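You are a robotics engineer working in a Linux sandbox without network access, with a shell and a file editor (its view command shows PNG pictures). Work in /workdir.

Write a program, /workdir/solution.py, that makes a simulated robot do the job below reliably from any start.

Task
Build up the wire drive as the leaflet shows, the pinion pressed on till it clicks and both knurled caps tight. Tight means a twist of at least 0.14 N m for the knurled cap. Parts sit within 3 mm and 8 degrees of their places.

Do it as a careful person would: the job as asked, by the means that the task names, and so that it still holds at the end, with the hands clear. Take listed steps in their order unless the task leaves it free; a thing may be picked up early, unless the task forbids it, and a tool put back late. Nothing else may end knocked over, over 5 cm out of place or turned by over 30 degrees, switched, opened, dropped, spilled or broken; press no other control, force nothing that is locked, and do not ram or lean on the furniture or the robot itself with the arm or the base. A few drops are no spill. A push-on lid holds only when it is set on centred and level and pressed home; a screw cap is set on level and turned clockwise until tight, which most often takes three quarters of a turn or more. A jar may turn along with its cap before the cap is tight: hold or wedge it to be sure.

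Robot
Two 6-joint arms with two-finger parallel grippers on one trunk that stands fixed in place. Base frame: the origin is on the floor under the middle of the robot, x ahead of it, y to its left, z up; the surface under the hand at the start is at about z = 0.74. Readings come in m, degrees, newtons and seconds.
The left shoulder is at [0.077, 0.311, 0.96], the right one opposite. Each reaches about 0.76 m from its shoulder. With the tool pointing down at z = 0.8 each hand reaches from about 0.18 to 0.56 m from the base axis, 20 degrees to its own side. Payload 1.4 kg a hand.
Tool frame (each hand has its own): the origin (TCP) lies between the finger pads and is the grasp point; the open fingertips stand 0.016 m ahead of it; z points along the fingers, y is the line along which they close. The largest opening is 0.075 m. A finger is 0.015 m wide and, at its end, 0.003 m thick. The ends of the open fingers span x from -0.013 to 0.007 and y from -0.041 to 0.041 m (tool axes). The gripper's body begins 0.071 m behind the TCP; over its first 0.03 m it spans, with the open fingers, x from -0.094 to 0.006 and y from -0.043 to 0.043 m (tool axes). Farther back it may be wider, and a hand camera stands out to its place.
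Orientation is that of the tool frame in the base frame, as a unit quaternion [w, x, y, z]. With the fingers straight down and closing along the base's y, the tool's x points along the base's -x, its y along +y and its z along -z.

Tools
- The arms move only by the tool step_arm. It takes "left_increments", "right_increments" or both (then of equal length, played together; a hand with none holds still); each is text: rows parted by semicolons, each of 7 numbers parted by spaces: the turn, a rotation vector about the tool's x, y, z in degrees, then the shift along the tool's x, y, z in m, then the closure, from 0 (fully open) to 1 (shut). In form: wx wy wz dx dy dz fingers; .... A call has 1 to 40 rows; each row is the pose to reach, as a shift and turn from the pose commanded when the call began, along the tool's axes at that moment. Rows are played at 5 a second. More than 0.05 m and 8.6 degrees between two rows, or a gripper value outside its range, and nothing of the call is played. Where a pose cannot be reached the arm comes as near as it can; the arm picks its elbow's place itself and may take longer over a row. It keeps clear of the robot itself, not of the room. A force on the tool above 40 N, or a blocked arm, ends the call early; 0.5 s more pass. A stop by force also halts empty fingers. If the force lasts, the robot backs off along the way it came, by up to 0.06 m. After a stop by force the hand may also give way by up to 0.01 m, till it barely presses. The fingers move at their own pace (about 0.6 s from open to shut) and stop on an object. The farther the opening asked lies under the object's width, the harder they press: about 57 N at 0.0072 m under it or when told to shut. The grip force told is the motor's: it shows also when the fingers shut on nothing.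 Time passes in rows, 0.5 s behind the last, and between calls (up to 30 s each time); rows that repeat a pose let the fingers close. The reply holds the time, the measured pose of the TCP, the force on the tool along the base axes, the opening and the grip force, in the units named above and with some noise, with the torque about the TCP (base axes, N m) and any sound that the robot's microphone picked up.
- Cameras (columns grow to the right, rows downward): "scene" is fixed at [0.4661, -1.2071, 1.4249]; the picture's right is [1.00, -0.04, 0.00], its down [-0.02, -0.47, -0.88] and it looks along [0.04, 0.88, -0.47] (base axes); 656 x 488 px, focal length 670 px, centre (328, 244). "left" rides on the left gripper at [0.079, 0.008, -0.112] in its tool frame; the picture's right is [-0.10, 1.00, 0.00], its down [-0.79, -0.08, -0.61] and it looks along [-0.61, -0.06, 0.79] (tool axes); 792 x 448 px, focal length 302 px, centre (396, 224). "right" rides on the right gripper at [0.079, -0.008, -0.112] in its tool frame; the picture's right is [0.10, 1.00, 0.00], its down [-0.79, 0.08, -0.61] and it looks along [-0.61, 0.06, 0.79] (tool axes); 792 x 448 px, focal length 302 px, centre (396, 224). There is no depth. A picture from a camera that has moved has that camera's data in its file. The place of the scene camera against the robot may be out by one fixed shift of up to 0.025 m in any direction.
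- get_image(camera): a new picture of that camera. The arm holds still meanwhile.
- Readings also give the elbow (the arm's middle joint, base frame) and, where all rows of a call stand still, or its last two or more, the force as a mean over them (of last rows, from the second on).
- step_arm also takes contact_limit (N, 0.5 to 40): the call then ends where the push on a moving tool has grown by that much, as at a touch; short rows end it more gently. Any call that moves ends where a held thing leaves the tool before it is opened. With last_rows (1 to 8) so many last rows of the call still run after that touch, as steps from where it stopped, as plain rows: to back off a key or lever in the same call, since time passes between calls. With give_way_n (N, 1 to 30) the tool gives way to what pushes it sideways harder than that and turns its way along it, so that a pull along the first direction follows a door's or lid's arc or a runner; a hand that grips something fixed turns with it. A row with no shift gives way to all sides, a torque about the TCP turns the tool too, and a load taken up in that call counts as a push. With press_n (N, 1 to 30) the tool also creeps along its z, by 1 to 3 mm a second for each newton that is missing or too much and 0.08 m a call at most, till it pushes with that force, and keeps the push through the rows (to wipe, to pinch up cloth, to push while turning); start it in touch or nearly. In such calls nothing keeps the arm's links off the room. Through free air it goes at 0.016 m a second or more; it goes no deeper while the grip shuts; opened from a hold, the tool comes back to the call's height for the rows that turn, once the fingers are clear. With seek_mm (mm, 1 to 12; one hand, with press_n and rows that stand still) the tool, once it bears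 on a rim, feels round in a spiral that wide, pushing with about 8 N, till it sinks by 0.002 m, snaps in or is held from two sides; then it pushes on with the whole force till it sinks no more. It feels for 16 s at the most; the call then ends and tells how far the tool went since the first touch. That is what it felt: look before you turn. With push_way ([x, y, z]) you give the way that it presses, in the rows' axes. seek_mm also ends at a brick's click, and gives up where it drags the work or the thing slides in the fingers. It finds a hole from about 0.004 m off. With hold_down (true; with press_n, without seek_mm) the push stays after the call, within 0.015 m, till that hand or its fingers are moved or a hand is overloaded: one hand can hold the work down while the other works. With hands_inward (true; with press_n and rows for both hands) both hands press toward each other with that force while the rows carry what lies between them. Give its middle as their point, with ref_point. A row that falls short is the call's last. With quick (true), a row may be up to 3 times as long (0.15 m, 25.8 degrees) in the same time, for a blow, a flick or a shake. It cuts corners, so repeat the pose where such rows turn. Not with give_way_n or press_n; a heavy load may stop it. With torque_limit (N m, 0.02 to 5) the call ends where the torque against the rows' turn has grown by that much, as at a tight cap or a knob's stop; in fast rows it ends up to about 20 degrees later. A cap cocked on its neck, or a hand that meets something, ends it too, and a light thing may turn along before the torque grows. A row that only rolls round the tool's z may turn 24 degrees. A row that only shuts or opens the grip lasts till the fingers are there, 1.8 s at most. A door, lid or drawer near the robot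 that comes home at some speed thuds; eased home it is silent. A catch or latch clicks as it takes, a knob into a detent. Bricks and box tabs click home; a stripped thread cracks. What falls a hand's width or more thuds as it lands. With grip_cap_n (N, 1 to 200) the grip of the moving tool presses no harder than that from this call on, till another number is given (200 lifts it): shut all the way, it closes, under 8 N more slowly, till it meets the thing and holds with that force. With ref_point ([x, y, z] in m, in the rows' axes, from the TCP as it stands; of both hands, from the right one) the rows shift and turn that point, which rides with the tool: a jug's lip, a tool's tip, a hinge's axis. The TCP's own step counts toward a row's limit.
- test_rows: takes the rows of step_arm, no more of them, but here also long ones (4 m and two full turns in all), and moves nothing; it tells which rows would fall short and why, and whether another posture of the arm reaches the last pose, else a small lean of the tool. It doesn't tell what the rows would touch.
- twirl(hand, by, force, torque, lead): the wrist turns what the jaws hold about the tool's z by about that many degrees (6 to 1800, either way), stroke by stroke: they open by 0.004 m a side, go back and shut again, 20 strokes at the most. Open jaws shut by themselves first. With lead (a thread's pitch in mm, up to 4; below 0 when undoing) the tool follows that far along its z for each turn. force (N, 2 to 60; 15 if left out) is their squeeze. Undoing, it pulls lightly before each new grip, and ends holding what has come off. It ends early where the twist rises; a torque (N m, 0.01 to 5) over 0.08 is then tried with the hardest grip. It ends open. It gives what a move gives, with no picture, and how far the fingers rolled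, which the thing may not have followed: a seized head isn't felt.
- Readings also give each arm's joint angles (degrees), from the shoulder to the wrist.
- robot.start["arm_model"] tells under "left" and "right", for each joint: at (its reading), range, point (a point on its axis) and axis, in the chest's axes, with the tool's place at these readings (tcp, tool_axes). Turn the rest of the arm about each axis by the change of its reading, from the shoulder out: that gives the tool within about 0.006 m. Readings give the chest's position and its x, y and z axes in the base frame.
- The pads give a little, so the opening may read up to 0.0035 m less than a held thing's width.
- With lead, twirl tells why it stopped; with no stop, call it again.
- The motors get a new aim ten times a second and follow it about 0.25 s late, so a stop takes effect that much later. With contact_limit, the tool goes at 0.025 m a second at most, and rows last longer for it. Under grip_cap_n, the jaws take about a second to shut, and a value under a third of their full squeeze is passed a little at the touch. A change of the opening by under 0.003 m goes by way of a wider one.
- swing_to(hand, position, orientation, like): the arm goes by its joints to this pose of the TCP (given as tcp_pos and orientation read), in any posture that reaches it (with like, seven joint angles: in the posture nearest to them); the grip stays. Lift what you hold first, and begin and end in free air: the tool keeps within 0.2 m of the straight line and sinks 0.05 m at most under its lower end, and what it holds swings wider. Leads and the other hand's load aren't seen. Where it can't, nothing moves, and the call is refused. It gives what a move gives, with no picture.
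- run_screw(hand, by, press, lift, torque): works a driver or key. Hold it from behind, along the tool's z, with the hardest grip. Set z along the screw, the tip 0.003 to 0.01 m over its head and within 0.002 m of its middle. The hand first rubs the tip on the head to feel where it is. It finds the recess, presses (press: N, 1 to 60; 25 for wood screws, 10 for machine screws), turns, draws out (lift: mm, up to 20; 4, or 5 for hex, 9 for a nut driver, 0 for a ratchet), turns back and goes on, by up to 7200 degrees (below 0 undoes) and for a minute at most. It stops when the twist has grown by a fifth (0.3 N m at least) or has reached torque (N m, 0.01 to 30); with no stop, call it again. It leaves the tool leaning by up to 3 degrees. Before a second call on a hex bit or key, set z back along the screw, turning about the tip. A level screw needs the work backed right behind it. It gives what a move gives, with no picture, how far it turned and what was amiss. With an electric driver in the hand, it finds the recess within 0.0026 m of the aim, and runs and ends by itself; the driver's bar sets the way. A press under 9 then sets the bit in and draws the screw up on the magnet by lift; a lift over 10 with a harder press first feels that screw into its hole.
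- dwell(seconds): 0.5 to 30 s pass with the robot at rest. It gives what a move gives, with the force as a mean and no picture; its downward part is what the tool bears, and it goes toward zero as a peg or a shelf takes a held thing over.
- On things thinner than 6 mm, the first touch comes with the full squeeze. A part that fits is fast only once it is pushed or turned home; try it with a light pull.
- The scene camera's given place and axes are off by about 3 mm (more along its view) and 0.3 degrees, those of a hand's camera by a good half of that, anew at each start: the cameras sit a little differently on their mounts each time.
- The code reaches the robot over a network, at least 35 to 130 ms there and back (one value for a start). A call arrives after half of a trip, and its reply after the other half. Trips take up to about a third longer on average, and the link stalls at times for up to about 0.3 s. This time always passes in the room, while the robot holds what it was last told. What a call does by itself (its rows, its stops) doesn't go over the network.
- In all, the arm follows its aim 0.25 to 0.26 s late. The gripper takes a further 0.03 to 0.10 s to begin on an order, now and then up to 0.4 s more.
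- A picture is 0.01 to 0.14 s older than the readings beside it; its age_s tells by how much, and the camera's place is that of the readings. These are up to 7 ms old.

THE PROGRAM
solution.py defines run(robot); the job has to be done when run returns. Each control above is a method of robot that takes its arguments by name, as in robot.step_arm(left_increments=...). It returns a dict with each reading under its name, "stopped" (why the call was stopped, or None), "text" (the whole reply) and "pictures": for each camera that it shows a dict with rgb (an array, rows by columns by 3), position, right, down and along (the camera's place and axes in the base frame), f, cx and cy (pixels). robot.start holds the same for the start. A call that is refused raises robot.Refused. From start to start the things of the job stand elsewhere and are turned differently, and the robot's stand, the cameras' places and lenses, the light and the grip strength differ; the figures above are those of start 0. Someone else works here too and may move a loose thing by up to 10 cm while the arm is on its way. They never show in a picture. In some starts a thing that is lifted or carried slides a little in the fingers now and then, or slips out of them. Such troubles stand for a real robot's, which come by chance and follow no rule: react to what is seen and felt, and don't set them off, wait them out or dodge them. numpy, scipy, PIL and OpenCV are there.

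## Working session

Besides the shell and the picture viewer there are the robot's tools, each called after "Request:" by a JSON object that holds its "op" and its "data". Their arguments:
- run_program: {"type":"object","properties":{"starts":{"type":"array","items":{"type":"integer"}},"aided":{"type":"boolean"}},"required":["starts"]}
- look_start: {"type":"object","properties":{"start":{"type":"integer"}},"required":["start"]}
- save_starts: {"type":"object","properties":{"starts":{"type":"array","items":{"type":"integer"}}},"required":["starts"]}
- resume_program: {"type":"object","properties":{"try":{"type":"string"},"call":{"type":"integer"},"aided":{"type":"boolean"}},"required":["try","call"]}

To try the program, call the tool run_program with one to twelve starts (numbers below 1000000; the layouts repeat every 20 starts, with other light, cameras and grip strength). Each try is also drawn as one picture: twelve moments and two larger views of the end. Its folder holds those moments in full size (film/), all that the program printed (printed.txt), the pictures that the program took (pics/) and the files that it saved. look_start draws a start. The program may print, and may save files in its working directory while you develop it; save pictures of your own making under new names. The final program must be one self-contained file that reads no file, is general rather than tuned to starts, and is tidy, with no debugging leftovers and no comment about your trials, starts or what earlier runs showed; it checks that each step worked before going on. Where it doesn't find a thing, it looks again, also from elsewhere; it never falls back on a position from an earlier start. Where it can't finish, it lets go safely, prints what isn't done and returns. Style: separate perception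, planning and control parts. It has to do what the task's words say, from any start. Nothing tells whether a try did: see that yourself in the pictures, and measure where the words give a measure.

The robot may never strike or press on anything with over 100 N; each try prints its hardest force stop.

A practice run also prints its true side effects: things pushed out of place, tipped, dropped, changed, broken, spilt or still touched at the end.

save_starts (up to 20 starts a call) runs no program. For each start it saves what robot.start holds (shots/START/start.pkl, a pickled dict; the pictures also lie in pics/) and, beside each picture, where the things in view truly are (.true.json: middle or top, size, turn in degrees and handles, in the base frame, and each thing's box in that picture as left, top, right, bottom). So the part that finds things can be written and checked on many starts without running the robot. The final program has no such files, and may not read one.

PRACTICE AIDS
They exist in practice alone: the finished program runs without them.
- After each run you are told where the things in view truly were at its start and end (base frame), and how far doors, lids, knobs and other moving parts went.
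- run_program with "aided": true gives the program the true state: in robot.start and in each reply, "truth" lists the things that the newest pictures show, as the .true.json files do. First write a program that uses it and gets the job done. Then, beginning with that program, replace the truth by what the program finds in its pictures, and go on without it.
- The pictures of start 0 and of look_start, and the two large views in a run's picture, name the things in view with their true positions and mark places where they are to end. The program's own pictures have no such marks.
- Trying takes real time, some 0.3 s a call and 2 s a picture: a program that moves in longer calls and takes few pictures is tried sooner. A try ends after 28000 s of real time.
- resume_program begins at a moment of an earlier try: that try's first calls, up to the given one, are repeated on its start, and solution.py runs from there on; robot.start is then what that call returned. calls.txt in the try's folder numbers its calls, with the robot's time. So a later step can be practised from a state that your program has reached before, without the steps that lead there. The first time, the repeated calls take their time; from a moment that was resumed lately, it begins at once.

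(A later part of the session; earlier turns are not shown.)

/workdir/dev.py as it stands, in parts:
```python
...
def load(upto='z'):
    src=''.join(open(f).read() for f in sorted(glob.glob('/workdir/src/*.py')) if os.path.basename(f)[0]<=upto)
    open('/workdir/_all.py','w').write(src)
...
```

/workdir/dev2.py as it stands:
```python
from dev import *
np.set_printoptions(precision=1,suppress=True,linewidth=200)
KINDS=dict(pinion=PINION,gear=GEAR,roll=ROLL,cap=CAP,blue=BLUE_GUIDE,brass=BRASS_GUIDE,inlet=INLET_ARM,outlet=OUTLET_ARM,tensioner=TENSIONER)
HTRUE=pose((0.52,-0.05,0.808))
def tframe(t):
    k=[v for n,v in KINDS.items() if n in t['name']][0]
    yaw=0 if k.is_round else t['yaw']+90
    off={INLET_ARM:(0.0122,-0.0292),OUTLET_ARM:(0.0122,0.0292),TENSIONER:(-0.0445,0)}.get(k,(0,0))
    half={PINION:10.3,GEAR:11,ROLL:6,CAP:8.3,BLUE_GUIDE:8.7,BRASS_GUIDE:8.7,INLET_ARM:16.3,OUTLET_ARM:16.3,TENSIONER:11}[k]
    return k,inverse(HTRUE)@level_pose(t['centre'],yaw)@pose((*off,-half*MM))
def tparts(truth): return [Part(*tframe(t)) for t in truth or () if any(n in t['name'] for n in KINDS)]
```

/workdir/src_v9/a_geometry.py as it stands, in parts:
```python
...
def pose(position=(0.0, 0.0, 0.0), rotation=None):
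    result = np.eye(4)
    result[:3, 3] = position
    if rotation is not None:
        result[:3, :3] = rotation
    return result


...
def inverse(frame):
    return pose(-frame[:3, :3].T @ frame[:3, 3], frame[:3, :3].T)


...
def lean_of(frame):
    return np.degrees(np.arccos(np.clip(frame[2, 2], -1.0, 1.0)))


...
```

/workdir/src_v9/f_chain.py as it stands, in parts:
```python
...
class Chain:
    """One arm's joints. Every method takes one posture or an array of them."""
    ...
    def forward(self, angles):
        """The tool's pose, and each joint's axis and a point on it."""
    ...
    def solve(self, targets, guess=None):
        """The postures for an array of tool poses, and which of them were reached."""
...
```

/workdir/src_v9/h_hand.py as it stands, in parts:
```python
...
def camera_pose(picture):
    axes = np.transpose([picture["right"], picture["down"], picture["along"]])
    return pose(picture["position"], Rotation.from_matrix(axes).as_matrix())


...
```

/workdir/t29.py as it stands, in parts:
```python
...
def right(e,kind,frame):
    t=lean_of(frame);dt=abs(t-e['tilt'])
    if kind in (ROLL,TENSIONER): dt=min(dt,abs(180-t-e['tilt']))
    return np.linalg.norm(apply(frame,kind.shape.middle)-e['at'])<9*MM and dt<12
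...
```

View /workdir/v/a.png

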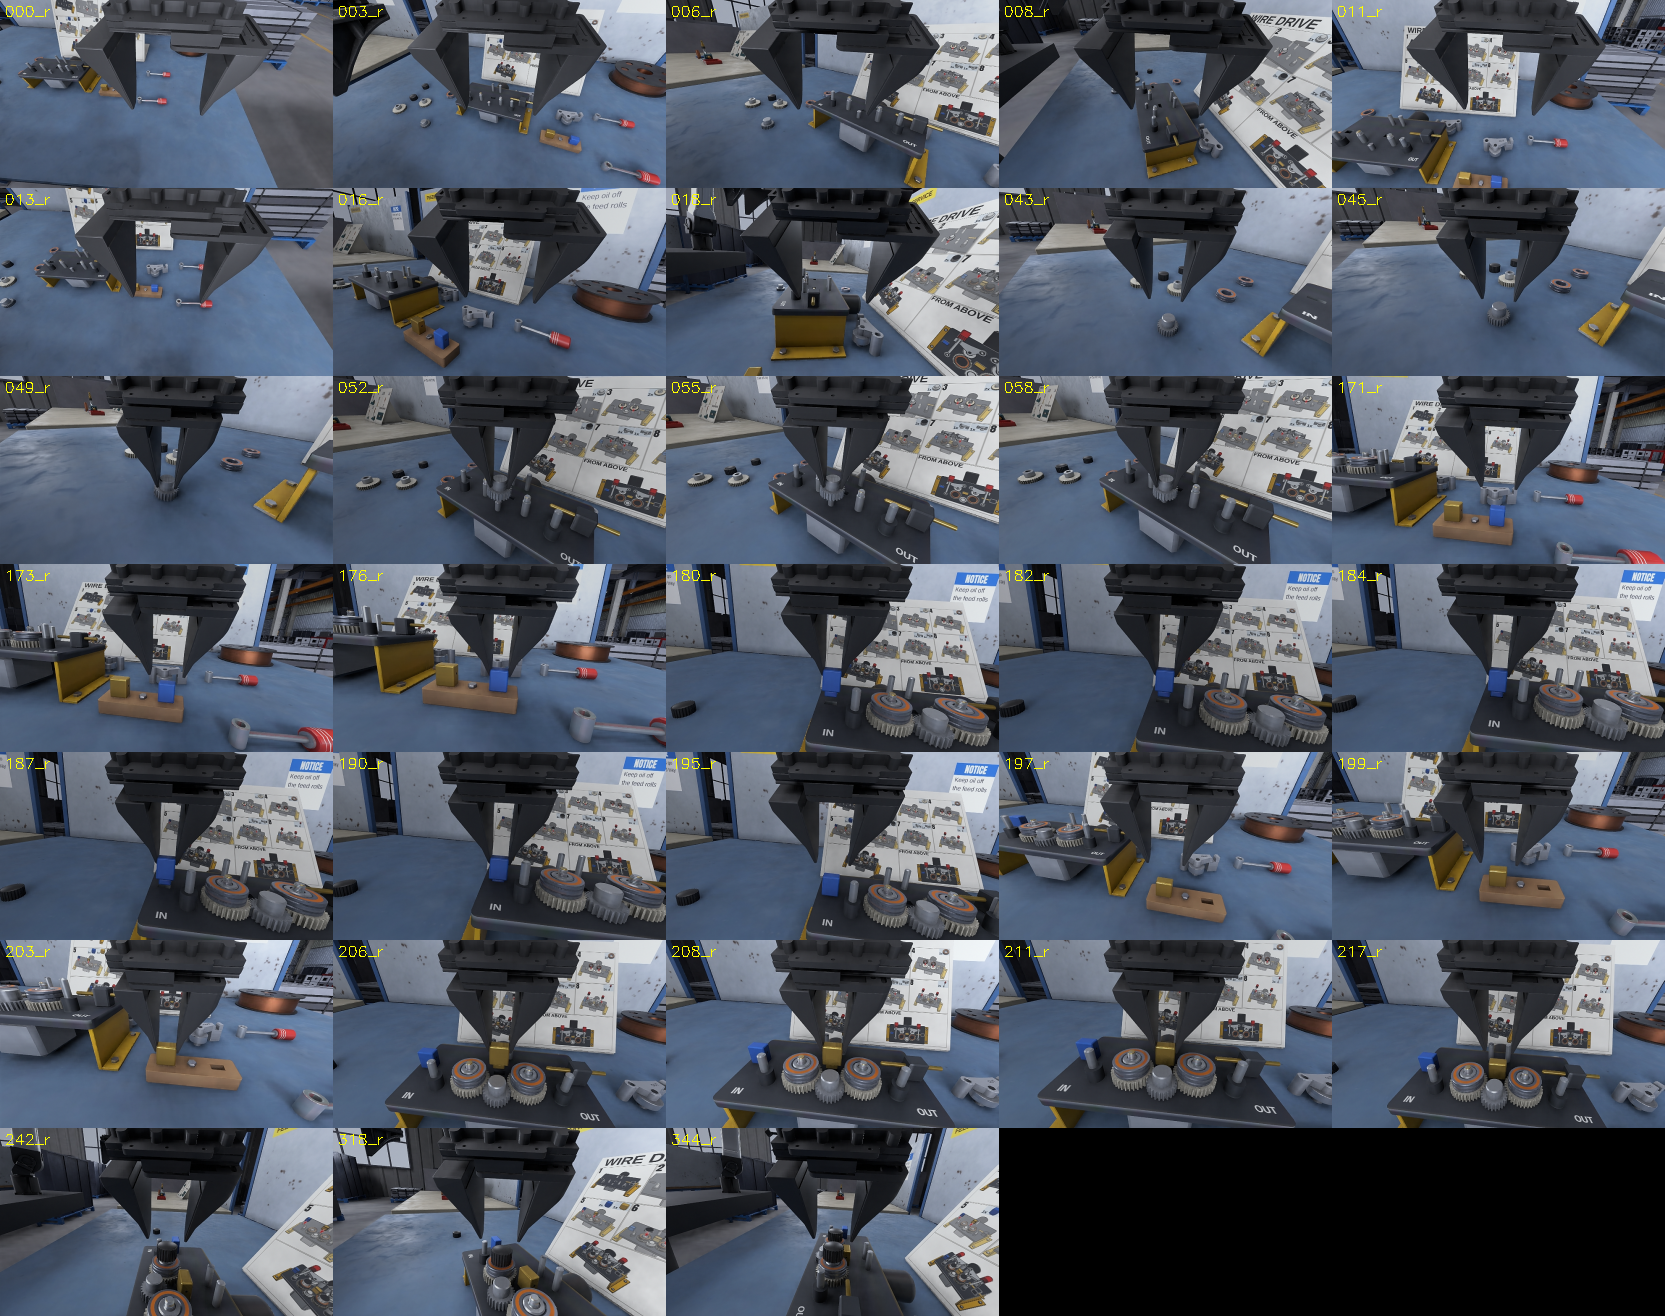

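```bash
cd /workdir && cat runs/053_start204/pics/405_right.json; echo; cat src/f_chain.py | sed -n 1,95p; cat t44.py | head -40
```

```text
{"position": [0.5362, -0.1472, 0.8753], "right": [0.392, 0.6373, 0.6635], "down": [0.4284, -0.7647, 0.4814], "along": [0.8141, 0.0955, -0.5729], "f": 301.7, "cx": 396.0, "cy": 224.0, "age_s": 0.105}
# ----------------------------------------------------------------------------
# The arms' kinematics, and their calibration against the housing.
# Joint angles are in radians here.
# ----------------------------------------------------------------------------

def tool_rotation(yaw, tilt):
    """Fingers down, then tilted so that they point ahead, and turned to the yaw."""
    return turn_z(yaw) @ turn((0, -np.radians(tilt), 0)) @ np.diag([-1.0, 1.0, -1.0])


class Chain:
    """One arm's joints. Every method takes one posture or an array of them."""

    USED = [0, 1, 3, 4, 5, 6]
    ELBOW, WRIST = 2, 4

    def __init__(self, start, side):
        model = start["arm_model"][side]
        chest = pose(start["chest position"], Rotation.from_matrix(np.transpose(start["chest axes"])).as_matrix())
        self.rest = np.radians(model["at"])[self.USED]
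        self.low, self.high = np.radians(model["range"])[self.USED].T
        self.axes = unit(np.array(model["axis"])[self.USED]) @ chest[:3, :3].T
        self.points = apply(chest, model["point"])[self.USED]
        self.end = chest @ pose(model["tcp"], Rotation.from_matrix(np.transpose(model["tool_axes"])).as_matrix())
        self.twists = np.zeros((6, 4, 4))
        self.twists[:, :3, :3] = np.cross(np.eye(3)[None], self.axes[:, None])
        self.twists[:, :3, 3] = -np.cross(self.axes, self.points)
        self.shoulder = self.points[0]

    def forward(self, angles):
        """The tool's pose, and each joint's axis and a point on it."""
        change = (np.asarray(angles) - self.rest)[..., None, None]
        moves = np.eye(4) + np.sin(change) * self.twists + (1 - np.cos(change)) * (self.twists @ self.twists)
        for joint in range(1, 6):
            moves[..., joint, :, :] = moves[..., joint - 1, :, :] @ moves[..., joint, :, :]
        axes = (moves[..., :3, :3] @ self.axes[..., None])[..., 0]
        points = (moves[..., :3, :3] @ self.points[..., None])[..., 0] + moves[..., :3, 3]
        return moves[..., 5, :, :] @ self.end, axes, points

    def tool(self, angles):
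        return self.forward(angles)[0]

    def solve(self, targets, guess=None):
        """The postures for an array of tool poses, and which of them were reached."""
        targets, lever = np.asarray(targets), 0.2
        if guess is None:
            offset = targets[:, :2, 3] - self.shoulder[:2]
            bearing = np.arctan2(offset[:, 1], offset[:, 0])
            heading = np.arctan2(-targets[:, 0, 1], targets[:, 1, 1])
            guess = np.tile(np.radians([0.0, 45, 70, 55, 90, 0]), (len(targets), 1))
            guess[:, 0], guess[:, 5] = bearing, np.radians(wrap(np.degrees(bearing - heading)))
        postures, open_ = np.broadcast_to(guess, (len(targets), 6)).copy(), np.arange(len(targets))
        for _ in range(16):
            tools, axes, points = self.forward(postures[open_])
            twist = np.cross(tools[:, :3, :3], targets[open_, :3, :3], axis=1).sum(2) / 2
            miss = np.c_[targets[open_, :3, 3] - tools[:, :3, 3], lever * twist]
            rates = np.concatenate([np.cross(axes, tools[:, None, :3, 3] - points), lever * axes], axis=2)
            step = np.linalg.solve(rates @ rates.transpose(0, 2, 1) + 2e-5 * np.eye(6), rates @ miss[..., None])[..., 0]
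            postures[open_] += step / np.maximum(1.0, np.abs(step).max(1, keepdims=True) / 0.4)
            postures[:, self.ELBOW] = np.maximum(postures[:, self.ELBOW], np.radians(22))
            open_ = open_[np.abs(miss).max(1) > 2e-5]
            if not len(open_):
                break
        return postures, np.abs(self.tool(postures) - targets).max((1, 2)) < 3e-4

    def room(self, angles):
        """How many degrees a posture keeps from the joints' limits and from a straight elbow."""
        limits = np.minimum(angles - self.low, self.high - angles).min(-1)
        return np.minimum(np.degrees(limits), np.degrees(angles[..., self.ELBOW]) - 30)

    def loads(self, angles):
        """The joints' torques under the arm's own weight, in N m."""
        tool, axes, points = self.forward(angles)
        arm = (points[..., 1:4, :] + points[..., 2:5, :]) / 2
        wrist = points[..., 5:, :] + np.array([[0], [0.06]]) * tool[..., None, :3, 2]
        levers = np.concatenate([arm, wrist], axis=-2)[..., None, :, :] - points[..., None, :]
        masses = np.triu(np.ones((6, 5)), -1) * (1.4, 1.0, 0.45, 0.4, 0.6)
        return np.sum(np.cross(np.sum(levers * masses[..., None], axis=-2), -9.81 * UP) * axes, axis=-1)


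class Calibration:
    """Estimates the housing's pose together with how each arm differs from its readings: an offset
    and a sag under load for each joint, and a shift of the tool. It takes and gives poses in the
    housing's frame; until that is sighted, the middle of the search area stands in for it."""

    MEAN = np.r_[np.zeros(6), np.radians([0, 0, 0.1, 0.05, 0.25, 0]), np.zeros(3)]
    DEVIATION = np.r_[np.radians([1.5, 1.5, 1.5, 2.5, 2.5, 3]), np.radians([1e-3, 0.06, 0.15, 0.2, 0.2, 1e-3]),
                      np.full(3, 2 * MM)]
    PLAY = spread(0.6, 0.18)

    def __init__(self, chains):
        self.chains, self.sightings = chains, []
        self.columns = {side: np.arange(15) + 15 * i for i, side in enumerate(chains)}
        self.errors = np.tile(self.MEAN, 2)
        self.housing = level_pose(SEARCH_MIDDLE)
from kv import *
R=[]
def dist(p,lo,hi): return np.linalg.norm(p-np.clip(p,lo,hi),axis=-1)
for r in sorted(glob.glob('runs/04[0-37]_*')):
    st=pickle.load(open(r+'/start.pkl','rb'));C={s:Chain(st,s) for s in('left','right')}
    for f in sorted(glob.glob(r+'/k*.pkl')):
        d=pickle.load(open(f,'rb'));p=apply(inverse(HTRUE),C[d['side']].forward(d['angles'])[2])[3:5]*1e3
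        R.append((dist(p,(-38,-108,-68),(73,108,0)).min(),dist(p,(-18,-100,0),(60,100,39)).min(),p[:,2].min()+68,f[5:-4],p[1].round()))
for k in range(3):
    print(k,[(round(r[k]),r[3],r[4].tolist()) for r in sorted(R,key=lambda r:r[k])[:7]],np.percentile([r[k] for r in R],(1,5)))
```

```bash
cd /workdir && cat src/h_hand.py; cat devlog.py
```

```text
# ----------------------------------------------------------------------------
# Control: the arms with their grippers and cameras
# ----------------------------------------------------------------------------

class Trouble(Exception):
    """Something did not go as planned. Its `weight` tells how many attempts it uses up."""

    weight = 1


class BadMove(Trouble):
    """A move failed that may well fail again if it is made in the same way."""


class NoPath(BadMove):
    """The hand cannot get to a place."""


class Hopeless(Trouble):
    """A part shows from nowhere, or lies where the hands cannot get at it."""

    weight = 4


def camera_pose(picture):
    axes = np.transpose([picture["right"], picture["down"], picture["along"]])
    return pose(picture["position"], Rotation.from_matrix(axes).as_matrix())


class Hand:
    """`reading` and `command` are the tool's poses as the robot has them; `tool` is its true pose in
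    the housing's frame, with the `correction` from the last picture. `held` is the pose of the
    `load` in the tool's frame."""

    ROW_TURN, MOST_ROWS = 7.5, 40

    def __init__(self, robot, side, calibration):
        self.robot, self.side, self.calibration = robot, side, calibration
        self.chain = calibration.chains[side]
        self.opening, self.load, self.hold, self.held, self.partner = FULL_OPENING, None, None, None, None
        self.note(robot.start)
        self.command, self.is_anchored, self.correction = self.reading, False, np.eye(4)
        picture = robot.start["pictures"][side]
        self.stated_mount = self.mount = inverse(self.reading) @ camera_pose(picture)
        self.fingers_found = False
        self.find_fingers(picture)

    def note(self, reply):
        w, x, y, z = reply[self.side + "_orientation"]
        self.angles = np.radians(reply[self.side + "_joint angles"])[Chain.USED]
        self.note_pose(pose(reply[self.side + "_tcp_pos"], Rotation.from_quat([x, y, z, w]).as_matrix()))
        self.force = np.array(reply[self.side + "_force"]) #D
        self.gap, self.torque = reply[self.side + "_finger_gap"], reply[self.side + "_wrist_torque"]
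        self.stopped, self.text = reply["stopped"], reply["text"]

    def note_pose(self, reading):
        self.reading = reading
        self.angles = self.chain.solve([reading], self.angles)[0][0]

    @property
    def tool(self):
        return self.correction @ self.calibration.tools(self.side, self.angles)

    @property
    def load_frame(self):
        return self.tool @ self.held

    def has_load_at(self, frame):
        """Whether the load is seen at this place; the camera judges direction better than distance."""
        offset, ray = (self.load_frame - frame)[:3, 3], unit((frame - self.tool @ self.mount)[:3, 3])
        return np.linalg.norm(np.cross(offset, ray)) < 0.9 * MM and abs(offset @ ray) < 3.2 * MM

    def burden(self):
        """What the hand holds, as a list of (shape, pose)."""
        return [(self.load.kind.shape, self.load_frame)] if self.load else []

    def cloud(self):
        carried_along = [apply(self.held, self.load.kind.shape.cloud)] if self.load else []
        return np.vstack([hand_cloud(max(self.gap, self.opening))] + carried_along)

    def find_fingers(self, picture):
        """Corrects the camera's place on the gripper by where the fingers show in its picture."""
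        doubt = carried(spread(1.5, 0.05), inverse(self.stated_mount))
        fit = search_shape(View(picture, self.stated_mount), finger_pair(self.gap), [np.eye(4)], doubt)
        log('fingers %.2f' % fit.score, mmd(np.eye(4), fit.frame)) #D
        if fit.score > 0.7:
            self.mount, self.fingers_found = inverse(fit.frame) @ self.stated_mount, True

    def photograph(self):
        picture = self.robot.get_image(camera=self.side)["pictures"][self.side]
        self.note_pose(camera_pose(picture) @ inverse(self.stated_mount))
        if not self.fingers_found and self.opening == FULL_OPENING:
            self.find_fingers(picture)
        return picture

    def view_of(self, picture, things=(), tool=None):
        """A picture of this hand's camera, with the hand and these (shape, pose) as its screens."""
        tool = self.tool if tool is None else tool
        screens = fingers_at(tool, self.gap) + [(PALM, tool)] + list(things)
        return View(picture, tool @ self.mount, [(shape, frame, 1.2 * MM) for shape, frame in screens])

    def send(self, control, path, **arguments):
        """Calls a control that leads the commanded pose along the path; tells whether it got to the end."""
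        try:
            reply = control(**arguments)
        except self.robot.Refused as refusal:
            self.command, self.is_anchored = self.reading, False
            raise NoPath(f"the robot refused a move: {refusal}") from refusal
        self.note(reply)
        self.partner.note(reply)
        log('   ', self.side[0], 'rows' if 'hand' not in arguments else 'swing', len(path) - 1, {k: v for k, v in arguments.items() if np.ndim(v) == 0 and not isinstance(v, str)} or '', 'miss', mm(self.reading[:3, 3] - path[-1][:3, 3]), 'F', self.force, 'T', np.array(self.torque) * 100, 'gap %.1f' % (self.gap * 1e3), extra(self)) #D
        if not self.stopped:
            self.command = path[-1]
        elif "row's line" in self.stopped:
            passed = [blend(a, b, share) for a, b in zip(path, path[1:]) for share in np.linspace(0, 1, 9)]
            self.command = min(passed, key=lambda frame: np.dot(distance_between(frame, self.reading), (1, MM)))
        else:
            self.command, self.partner.is_anchored = self.reading, False
        if self.stopped or distance_between(self.command, self.reading)[0] > 8 * MM:
            self.is_anchored = False
        if self.load and not self.opening and (self.gap < self.hold.width / 3 or "left the tool" in self.text):
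            self.load = None
            raise Trouble("the part slipped out of the fingers")
        return not self.stopped

    def play(self, readings, **options):
        """Sends the arm through these poses, one a row, and tells whether it got to the end."""
        closure = np.clip(1 - self.opening / FULL_OPENING, 0, 1)
        for first in range(0, len(readings), self.MOST_ROWS):
            path = [self.command] + readings[first:first + self.MOST_ROWS]
            steps = [step_between(self.command, reading) for reading in path[1:]]
            rows = ";".join(" ".join(f"{v:.5f}" for v in (*np.degrees(s[3:]), *s[:3], closure)) for s in steps)
            if not self.send(self.robot.step_arm, path, **{self.side + "_increments": rows}, **options):
                return False
        return True

    def anchor(self):
        """Rows are steps from the commanded pose, which no reading tells and a stop leaves in doubt.
        This sets it anew; the hand must be in free air."""
        if not self.is_anchored and self.chain.room(self.angles) > 10:
            x, y, z, w = Rotation.from_matrix(self.command[:3, :3]).as_quat()
            like = np.zeros(7)
            like[Chain.USED] = np.degrees(self.angles)
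            self.is_anchored = True
            with contextlib.suppress(NoPath):
                self.send(self.robot.swing_to, [self.command] * 2, hand=self.side, like=like.tolist(),
                          position=self.command[:3, 3].tolist(), orientation=[w, x, y, z])

    def follow(self, postures, pace=35 * MM):
        """Moves through free air along straight lines in joint space, easing in and out."""
        self.anchor()
        corners = np.vstack([self.angles, postures])
        fine = np.vstack([np.linspace(a, b, 20, endpoint=False) for a, b in zip(corners, corners[1:])] + [corners[-1]])
        tools = self.chain.tool(fine)
        moves = np.array([distance_between(a, b) for a, b in zip(tools, tools[1:])])
        progress = np.r_[0, np.cumsum(np.maximum(moves[:, 0] / pace, moves[:, 1] / self.ROW_TURN))]
        lengths = np.r_[0.4, np.ones(int(np.ceil(progress[-1]))), 0.45, 0.15, 0.0]
        marks = np.cumsum(lengths) / lengths.sum() * progress[-1]
        rows = self.chain.tool(np.transpose([np.interp(marks, progress, joint) for joint in fine.T]))
        if not self.play(list(rows)):
            raise BadMove("the arm met something on its way")
        self.anchor()
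        if distance_between(rows[-1], self.reading)[0] > 14 * MM:
            self.command = self.reading
            raise NoPath("the arm fell short of its aim")

    def line(self, *targets, pace=8 * MM, turn_pace=5.0, onward=False, **options):
        """Moves the tool along straight lines through these true poses. Going `onward`, the way that
        it came, it will trail its command much as it does now, and aims off for that."""
        lead = onward * 0.8 * (self.command - self.reading)[:3, 3]
        postures, reached = self.calibration.readings_for(self.side, inverse(self.correction) @ targets, self.angles)
        if not reached.all():
            raise BadMove("a pose is out of reach")
        corners, rows = [self.command] + [shifted(tool, lead) for tool in self.chain.tool(postures)], []
        for start, end in zip(corners, corners[1:]):
            count = 1 + int(np.max(np.divide(distance_between(start, end), (pace, turn_pace))))
            rows += [blend(start, end, (k + 1) / count) for k in range(count)]
        return self.play(rows, **options)

    def reach(self, *targets, closely=True, **options):
        """Like line, but makes up for ending a little off, and tells whether the tool got there."""
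        self.line(*targets, **options)
        log('  at grip', mmd(targets[-1], self.tool)) #D
        for slack, onward in (((1.8 if closely else 3.0) * MM, True), (3.0 * MM, False)):
            if slack < distance_between(self.tool, targets[-1])[0] < 5.5 * MM:
                self.line(targets[-1], onward=onward, contact_limit=10)
                log('  at grip', mmd(targets[-1], self.tool)) #D
        return distance_between(self.tool, targets[-1])[0] < 3.5 * MM

    def carry(self, *frames, **options):
        """Moves the load along straight lines through these poses."""
        return self.line(*(frame @ inverse(self.held) for frame in frames), **options)

    def rise(self, height, **options):
        """Moves straight up by this height, or by as much of it as is within reach."""
        for share in (1, 0.7, 0.4):
            with contextlib.suppress(BadMove):
                return self.line(raised(self.tool, share * height), **options)

    def relax(self):
        """Takes the strain out of the arm."""
        self.line(self.tool, pace=4 * MM)

    def set_opening(self, opening, **options):
        self.opening = opening
        self.play([self.command], **options)

    def grasp(self, width, force):
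        """Shuts the fingers, and tells whether they hold something that wide; if not, opens them again."""
        opening = self.opening
        self.set_opening(0.0, grip_cap_n=force)
        if abs(self.gap + 1.3 * MM - width) < 2.5 * MM:
            return True
        self.set_opening(opening)
        return False

    def heard(self, *sounds):
        return any(sound in line for line in self.text.splitlines() if line.startswith("heard") for sound in sounds)


class Rig:
    """Both hands. One works at a time, while the other waits out of its way."""

    PARKING = ((0.25, 0.46, 1.0), 20, 0)

    def __init__(self, robot):
        self.calibration = Calibration({side: Chain(robot.start, side) for side in ("right", "left")})
        self.hands = {side: Hand(robot, side, self.calibration) for side in self.calibration.chains}
        for hand, partner in itertools.permutations(self.hands.values()):
            hand.partner = partner
        self.scene, self.planner, self.active = Scene(), Planner(self.calibration), None

    def terrain(self, without=None):
        return Terrain(self.scene.things(without))

    def station(self, hand, position, yaw, tilt, midline=0.0):
        """A pose that is given in the base frame for the left hand, and mirrored for the right."""
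        x, y, z = position
        if hand.side == "right":
            y, yaw = midline - y, -yaw
        return inverse(self.calibration.housing) @ pose((x, y, z), tool_rotation(yaw, tilt))

    def travel(self, hand, goal):
        if self.active is not hand:
            self.park()
        self.active, hand.correction = hand, np.eye(4)
        postures = self.planner.route(hand.side, hand.angles, goal, hand.cloud(), self.terrain())
        if postures is None:
            raise NoPath("there is no free path")
        hand.follow(postures)

    def park(self):
        if self.active:
            self.travel(self.active, self.station(self.active, *self.PARKING))
        self.active = None


import pickle,os,time,copy
_n=[0];_t0=time.process_time();_now=[0];_calls=[0]
np.set_printoptions(precision=1,suppress=True,linewidth=200)
def log(*a):
    with open('log.txt','a') as f: print(*a,file=f)
def clock(): return 'call %d t=%.0f cpu=%.0f'%(_calls[0],_now[0],time.process_time()-_t0)
def mm(v): return np.round(np.asarray(v)*1e3,1)
def mmd(a,b):
    if a is None:return ''
    s=np.r_[b[:3,3]-a[:3,3],turn_vector(b@inverse(a))];return '[%.1f %.1f %.1f|%.1f %.1f %.1f]'%(*s[:3]*1e3,*np.degrees(s[3:]))
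def extra(h):
    t=' ## '.join(l for l in h.text.split('\n') if "joints allow" not in l and not l.startswith(('time_s','left_','right_','chest','truth','stops so far')))
    return t.replace('the force on the tool changed by as much as was asked','LIMIT').replace('; the commanded pose now lies on the row\'s line, as far along as the tool got','')[:300]
_rig=[None];_ri=Rig.__init__
def _init(s,r): _rig[0]=s;_ri(s,r)
Rig.__init__=_init
def keep(hand,picture,scene):
    _n[0]+=1;log('  pic',_n[0],clock())
    st=dict(calibration=hand.calibration,loose=[(p.kind.name,p.frame,p.score) for p in scene.loose],fitted=[(p.kind.name,p.frame) for p in scene.fitted],holders={k.name:f for k,f in scene.holders.items()})
    pic={**picture,'rgb':cv2.imencode('.png',np.asarray(picture['rgb']))[1]}
    pickle.dump(dict(picture=pic,side=hand.side,tool=hand.tool,mount=hand.mount,gap=hand.gap,angles=hand.angles,held=hand.held,load=hand.load and hand.load.kind.name,truth=_truth[0],call=_calls[0],
      hands={s:{k:getattr(h,k) for k in ('command','is_anchored','mount','stated_mount','opening','fingers_found')} for s,h in _rig[0].hands.items()},correction=hand.correction,opening=hand.opening,hold=hand.load and (hand.load.kind.holds+hand.load.kind.spare_holds).index(hand.hold),cal={k:v for k,v in hand.calibration.__dict__.items() if k!='chains'},
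      **{k:v for k,v in st.items() if k!='calibration'}),open('k%03d.pkl'%_n[0],'wb'))
class Spy:
    def __init__(s,r):
        s.r=r;s.start=r.start;s.Refused=r.Refused;_truth[0]=r.start.get('truth');pickle.dump(dict(r.start),open('start.pkl','wb'))
    def __getattr__(s,n):
        def call(**k):
            out=getattr(s.r,n)(**k);_calls[0]+=1;_now[0]=out.get('time_s',_now[0])
            if out.get('truth') is not None and n=='get_image': _truth[0]=out['truth']
            return out
        return call
_truth=[None];_run=run
def run(robot):
    try: return _run(Spy(robot))
    except BaseException:
        import traceback;log(traceback.format_exc());print(traceback.format_exc()[-400:])
    finally: log('END',clock())
def truly(kind,frame):
    """true offset of the nearest part of this kind from the frame"""
    best=''
    key={'drive gear':'gear','inlet pressure arm':'inlet','outlet pressure arm':'outlet'}.get(kind.name,kind.name);d0=1
    half={PINION:10.3,GEAR:11,ROLL:6,CAP:8.3,BLUE_GUIDE:8.7,BRASS_GUIDE:8.7,INLET_ARM:16.3,OUTLET_ARM:16.3,TENSIONER:11}[kind]*MM
    for t in _truth[0] or ():
        if key in t['name']:
            yaw=0 if kind.is_round else wrap(t['yaw']+90)
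            off={INLET_ARM:(0.0122,-0.0292,0),OUTLET_ARM:(0.0122,0.0292,0),TENSIONER:(-0.0445,0,0)}.get(kind,(0,0,0))
            p=np.array(t['centre'])+turn_z(yaw)@off-(0.52,-0.05,0.808+half)-frame[:3,3]
            if np.linalg.norm(p[:2])<d0: d0=np.linalg.norm(p[:2]);best='TRUE %s yaw %.0f tilt %s'%(mm(p),wrap(t['yaw']+90),t.get('tilt'))
    return best

def truly_any(kind,frame):
    key={'drive gear':'gear'}.get(kind.name,kind.name)
    ts=[(np.array(t['centre'])-(0.52,-0.05,0.808)-apply(frame,kind.shape.middle),t.get('tilt')) for t in _truth[0] or () if key in t['name']]
    return 'TRUE %s tilt %s'%min(((mm(a),b) for a,b in ts),key=lambda t:np.linalg.norm(t[0])) if ts else ''
```

```bash
cd /workdir && cat kv.py | head -30; cat > t46.py <<'E'
from kv import *
import json
st=pickle.load(open('runs/052_start184/start.pkl','rb'));C=Chain(st,'right')
w,x,y,z=st['right_orientation'];rd=pose(st['right_tcp_pos'],Rotation.from_quat([x,y,z,w]).as_matrix());M=inverse(rd)@camera_pose(st['pictures']['right'])
for f in sorted(glob.glob('runs/053_start204/pics/*right.json')):
    n=int(f.split('/')[-1][:3])
    if 170<=n<=505:
        T=camera_pose(json.load(open(f)))@inverse(M);q,ok=C.solve([T]);p=C.forward(q[0])[2]
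        print(n,ok,(T[:3,3]*1e3).round(),'slant %.0f'%(180-lean_of(T)),(p[2:5]*1e3).round().tolist())
E
export OMP_NUM_THREADS=1; python t46.py
```

```text
"""kv.py run n n n ... [-o overlay] [-f full] [-c x,y,z crop at point] : contact sheet of kept pictures"""
from dev2 import *
import _all
_all.log=lambda *a:None;_all.mm=lambda v:np.round(np.asarray(v)*1e3,1);_all.mmd=lambda a,b:'';_all.keep=lambda *a:None;_all.truly=lambda *a:'';_all.truly_any=lambda *a:'';_all.clock=lambda:''
mm=_all.mm
def mmd(a,b):
    s=np.r_[b[:3,3]-a[:3,3],turn_vector(b@inverse(a))];return '[%.1f %.1f %.1f|%.1f %.1f %.1f]'%(*s[:3]*1e3,*np.degrees(s[3:]))
KN={k.name:k for k,_ in STEPS}
def kload(run,n):
    d=pickle.load(open(glob.glob(f'/workdir/runs/{run}')[0]+f'/k{int(n):03d}.pkl','rb'))
    d['picture']['rgb']=cv2.imdecode(d['picture']['rgb'],cv2.IMREAD_COLOR);return d
def kscene(d):
    S=Scene();S.loose=[Part(KN[n],f,s) for n,f,s in d['loose']];S.fitted=[Part(KN[n],f) for n,f in d['fitted']];S.holders={KN[n]:f for n,f in d['holders'].items()};return S
def kview(d,things=()):
    T=d['tool'];return View(d['picture'],T@d['mount'],[(s,f,1.2*MM) for s,f in fingers_at(T,d['gap'])+[(PALM,T)]+list(things)])
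if __name__=='__main__':
    a=sys.argv[1:];over='-o' in a;full='-f' in a;at=[np.array(eval(x[2:]))*MM for x in a if x.startswith('-c')];sc=([int(x[2:]) for x in a if x.startswith('-s')]+[3])[0]
    a=[x for x in a if x[0]!='-'];ims=[];run=None
    for x in a:
        if '_' in x: run=x;continue
        d=kload(run,x);v=kview(d)
        items=[]
        if over:
            items=[t for t in kscene(d).things() if t[0] is not HOLDER]
            if d['load']: items.append((KN[d['load']].shape,d['tool']@d['held']))
        if full: im=draw(v,items,1)
        else:
            im=draw(v,items,sc);c=v.project(at[0] if at else apply(d['tool'],[0,0,0.018]));cx,cy=int((792-c[0])*sc),int((448-c[1])*sc)
            im=np.pad(im,((240,240),(320,320),(0,0)));cx=np.clip(cx,0,792*sc);cy=np.clip(cy,0,448*sc);im=im[cy+30:cy+450,cx+40:cx+600].copy()
        ims.append(label(im,f'{run} {x}'))
171 [ True] [ 469. -296.  817.] slant 35 [[177.0, -297.0, 1205.0], [367.0, -293.0, 1039.0], [442.0, -291.0, 1001.0]]
173 [ True] [ 476. -296.  796.] slant 35 [[196.0, -297.0, 1197.0], [374.0, -294.0, 1018.0], [449.0, -293.0, 980.0]]
176 [ True] [ 488. -297.  776.] slant 35 [[218.0, -298.0, 1185.0], [386.0, -295.0, 997.0], [460.0, -294.0, 959.0]]
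180 [ True] [538.  33. 851.] slant 37 [[253.0, -140.0, 1088.0], [447.0, 21.0, 1075.0], [500.0, 66.0, 1028.0]]
182 [ True] [541.  32. 846.] slant 37 [[255.0, -139.0, 1084.0], [450.0, 21.0, 1070.0], [503.0, 65.0, 1023.0]]
184 [ True] [542.  34. 838.] slant 37 [[257.0, -137.0, 1079.0], [450.0, 24.0, 1062.0], [504.0, 68.0, 1015.0]]
187 [ True] [541.  34. 843.] slant 37 [[257.0, -136.0, 1079.0], [450.0, 25.0, 1067.0], [504.0, 69.0, 1020.0]]
190 [ True] [541.  33. 834.] slant 37 [[257.0, -136.0, 1077.0], [451.0, 25.0, 1059.0], [504.0, 69.0, 1012.0]]
195 [ True] [531.  35. 860.] slant 37 [[249.0, -139.0, 1092.0], [441.0, 25.0, 1085.0], [494.0, 70.0, 1038.0]]
197 [ True] [ 476. -240.  825.] slant 20 [[215.0, -275.0, 1186.0], [434.0, -239.0, 1066.0], [496.0, -229.0, 1010.0]]
199 [ True] [ 480. -238.  803.] slant 20 [[228.0, -271.0, 1177.0], [439.0, -235.0, 1044.0], [500.0, -225.0, 987.0]]
203 [ True] [ 487. -238.  782.] slant 21 [[241.0, -269.0, 1167.0], [445.0, -235.0, 1022.0], [506.0, -225.0, 966.0]]
206 [ True] [535. -57. 856.] slant 22 [[275.0, -180.0, 1096.0], [496.0, -57.0, 1096.0], [548.0, -28.0, 1038.0]]
208 [ True] [537. -57. 847.] slant 22 [[277.0, -180.0, 1094.0], [497.0, -58.0, 1088.0], [550.0, -29.0, 1029.0]]
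211 [ True] [540. -58. 838.] slant 22 [[280.0, -180.0, 1089.0], [501.0, -59.0, 1079.0], [554.0, -30.0, 1020.0]]
217 [ True] [532. -57. 864.] slant 22 [[272.0, -181.0, 1101.0], [493.0, -58.0, 1105.0], [545.0, -29.0, 1047.0]]
242 [ True] [519. -39. 874.] slant 31 [[276.0, -201.0, 1110.0], [505.0, -97.0, 1111.0], [557.0, -73.0, 1049.0]]
318 [ True] [513. -36. 871.] slant 31 [[243.0, -207.0, 1148.0], [464.0, -94.0, 1102.0], [525.0, -63.0, 1053.0]]
344 [ True] [ 520. -101.  876.] slant 32 [[281.0, -230.0, 1117.0], [522.0, -154.0, 1113.0], [568.0, -140.0, 1044.0]]
401 [ True] [514. -99. 871.] slant 31 [[243.0, -236.0, 1159.0], [475.0, -155.0, 1105.0], [535.0, -134.0, 1050.0]]
403 [ True] [ 638. -155.  800.] slant 41 [[329.0, -285.0, 1046.0], [574.0, -272.0, 988.0], [644.0, -269.0, 942.0]]
405 [ True] [ 645. -129.  794.] slant 42 [[334.0, -273.0, 1029.0], [580.0, -249.0, 981.0], [651.0, -243.0, 936.0]]
410 [ True] [ 603. -215.  816.] slant 26 [[309.0, -272.0, 1089.0], [557.0, -245.0, 1054.0], [619.0, -238.0, 998.0]]
412 [ True] [ 640. -156.  802.] slant 41 [[329.0, -286.0, 1047.0], [575.0, -273.0, 991.0], [645.0, -270.0, 945.0]]
414 [ True] [ 648. -130.  790.] slant 41 [[336.0, -274.0, 1020.0], [584.0, -250.0, 978.0], [654.0, -243.0, 933.0]]
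418 [ True] [ 603. -216.  815.] slant 26 [[308.0, -272.0, 1091.0], [555.0, -245.0, 1052.0], [618.0, -238.0, 997.0]]
421 [ True] [ 638. -157.  803.] slant 41 [[328.0, -287.0, 1050.0], [573.0, -274.0, 992.0], [643.0, -271.0, 946.0]]
423 [ True] [ 647. -132.  789.] slant 41 [[336.0, -274.0, 1022.0], [583.0, -252.0, 977.0], [653.0, -245.0, 932.0]]
427 [ True] [ 601. -218.  815.] slant 26 [[306.0, -273.0, 1094.0], [554.0, -247.0, 1053.0], [616.0, -240.0, 998.0]]
429 [ True] [ 639. -158.  802.] slant 48 [[330.0, -294.0, 1046.0], [571.0, -289.0, 974.0], [644.0, -288.0, 931.0]]
431 [ True] [ 646. -133.  786.] slant 48 [[335.0, -282.0, 1026.0], [577.0, -266.0, 957.0], [650.0, -261.0, 917.0]]
436 [ True] [ 605. -219.  815.] slant 26 [[309.0, -273.0, 1089.0], [557.0, -247.0, 1053.0], [620.0, -240.0, 998.0]]
438 [ True] [ 605. -206.  795.] slant 25 [[311.0, -266.0, 1084.0], [555.0, -232.0, 1033.0], [619.0, -224.0, 979.0]]
441 [ True] [ 610. -204.  772.] slant 25 [[317.0, -263.0, 1071.0], [559.0, -229.0, 1009.0], [623.0, -220.0, 955.0]]
444 [ True] [ 426. -149.  783.] slant 24 [[198.0, -242.0, 1190.0], [370.0, -171.0, 1020.0], [432.0, -145.0, 969.0]]
477 [ True] [ 567. -290.  817.] slant 25 [[271.0, -298.0, 1143.0], [507.0, -296.0, 1054.0], [573.0, -296.0, 1003.0]]
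479 [ True] [ 571. -284.  791.] slant 25 [[281.0, -296.0, 1132.0], [510.0, -292.0, 1028.0], [577.0, -290.0, 977.0]]
483 [ True] [ 578. -281.  771.] slant 25 [[291.0, -294.0, 1119.0], [517.0, -289.0, 1007.0], [583.0, -288.0, 956.0]]
486 [ True] [565. -90. 886.] slant 26 [[277.0, -200.0, 1107.0], [506.0, -95.0, 1123.0], [565.0, -67.0, 1071.0]]
488 [ True] [564. -90. 876.] slant 26 [[276.0, -200.0, 1109.0], [505.0, -94.0, 1113.0], [564.0, -67.0, 1060.0]]
494 [ True] [565. -90. 868.] slant 26 [[275.0, -201.0, 1111.0], [504.0, -95.0, 1104.0], [564.0, -68.0, 1052.0]]
500 [ True] [558. -89. 870.] slant 26 [[270.0, -200.0, 1117.0], [498.0, -93.0, 1107.0], [557.0, -65.0, 1054.0]]
502 [ True] [ 445. -361.  802.] slant 27 [[206.0, -310.0, 1192.0], [407.0, -324.0, 1040.0], [467.0, -328.0, 981.0]]
504 [ True] [ 604. -359.  806.] slant 28 [[314.0, -311.0, 1081.0], [564.0, -321.0, 1043.0], [624.0, -324.0, 985.0]]
```

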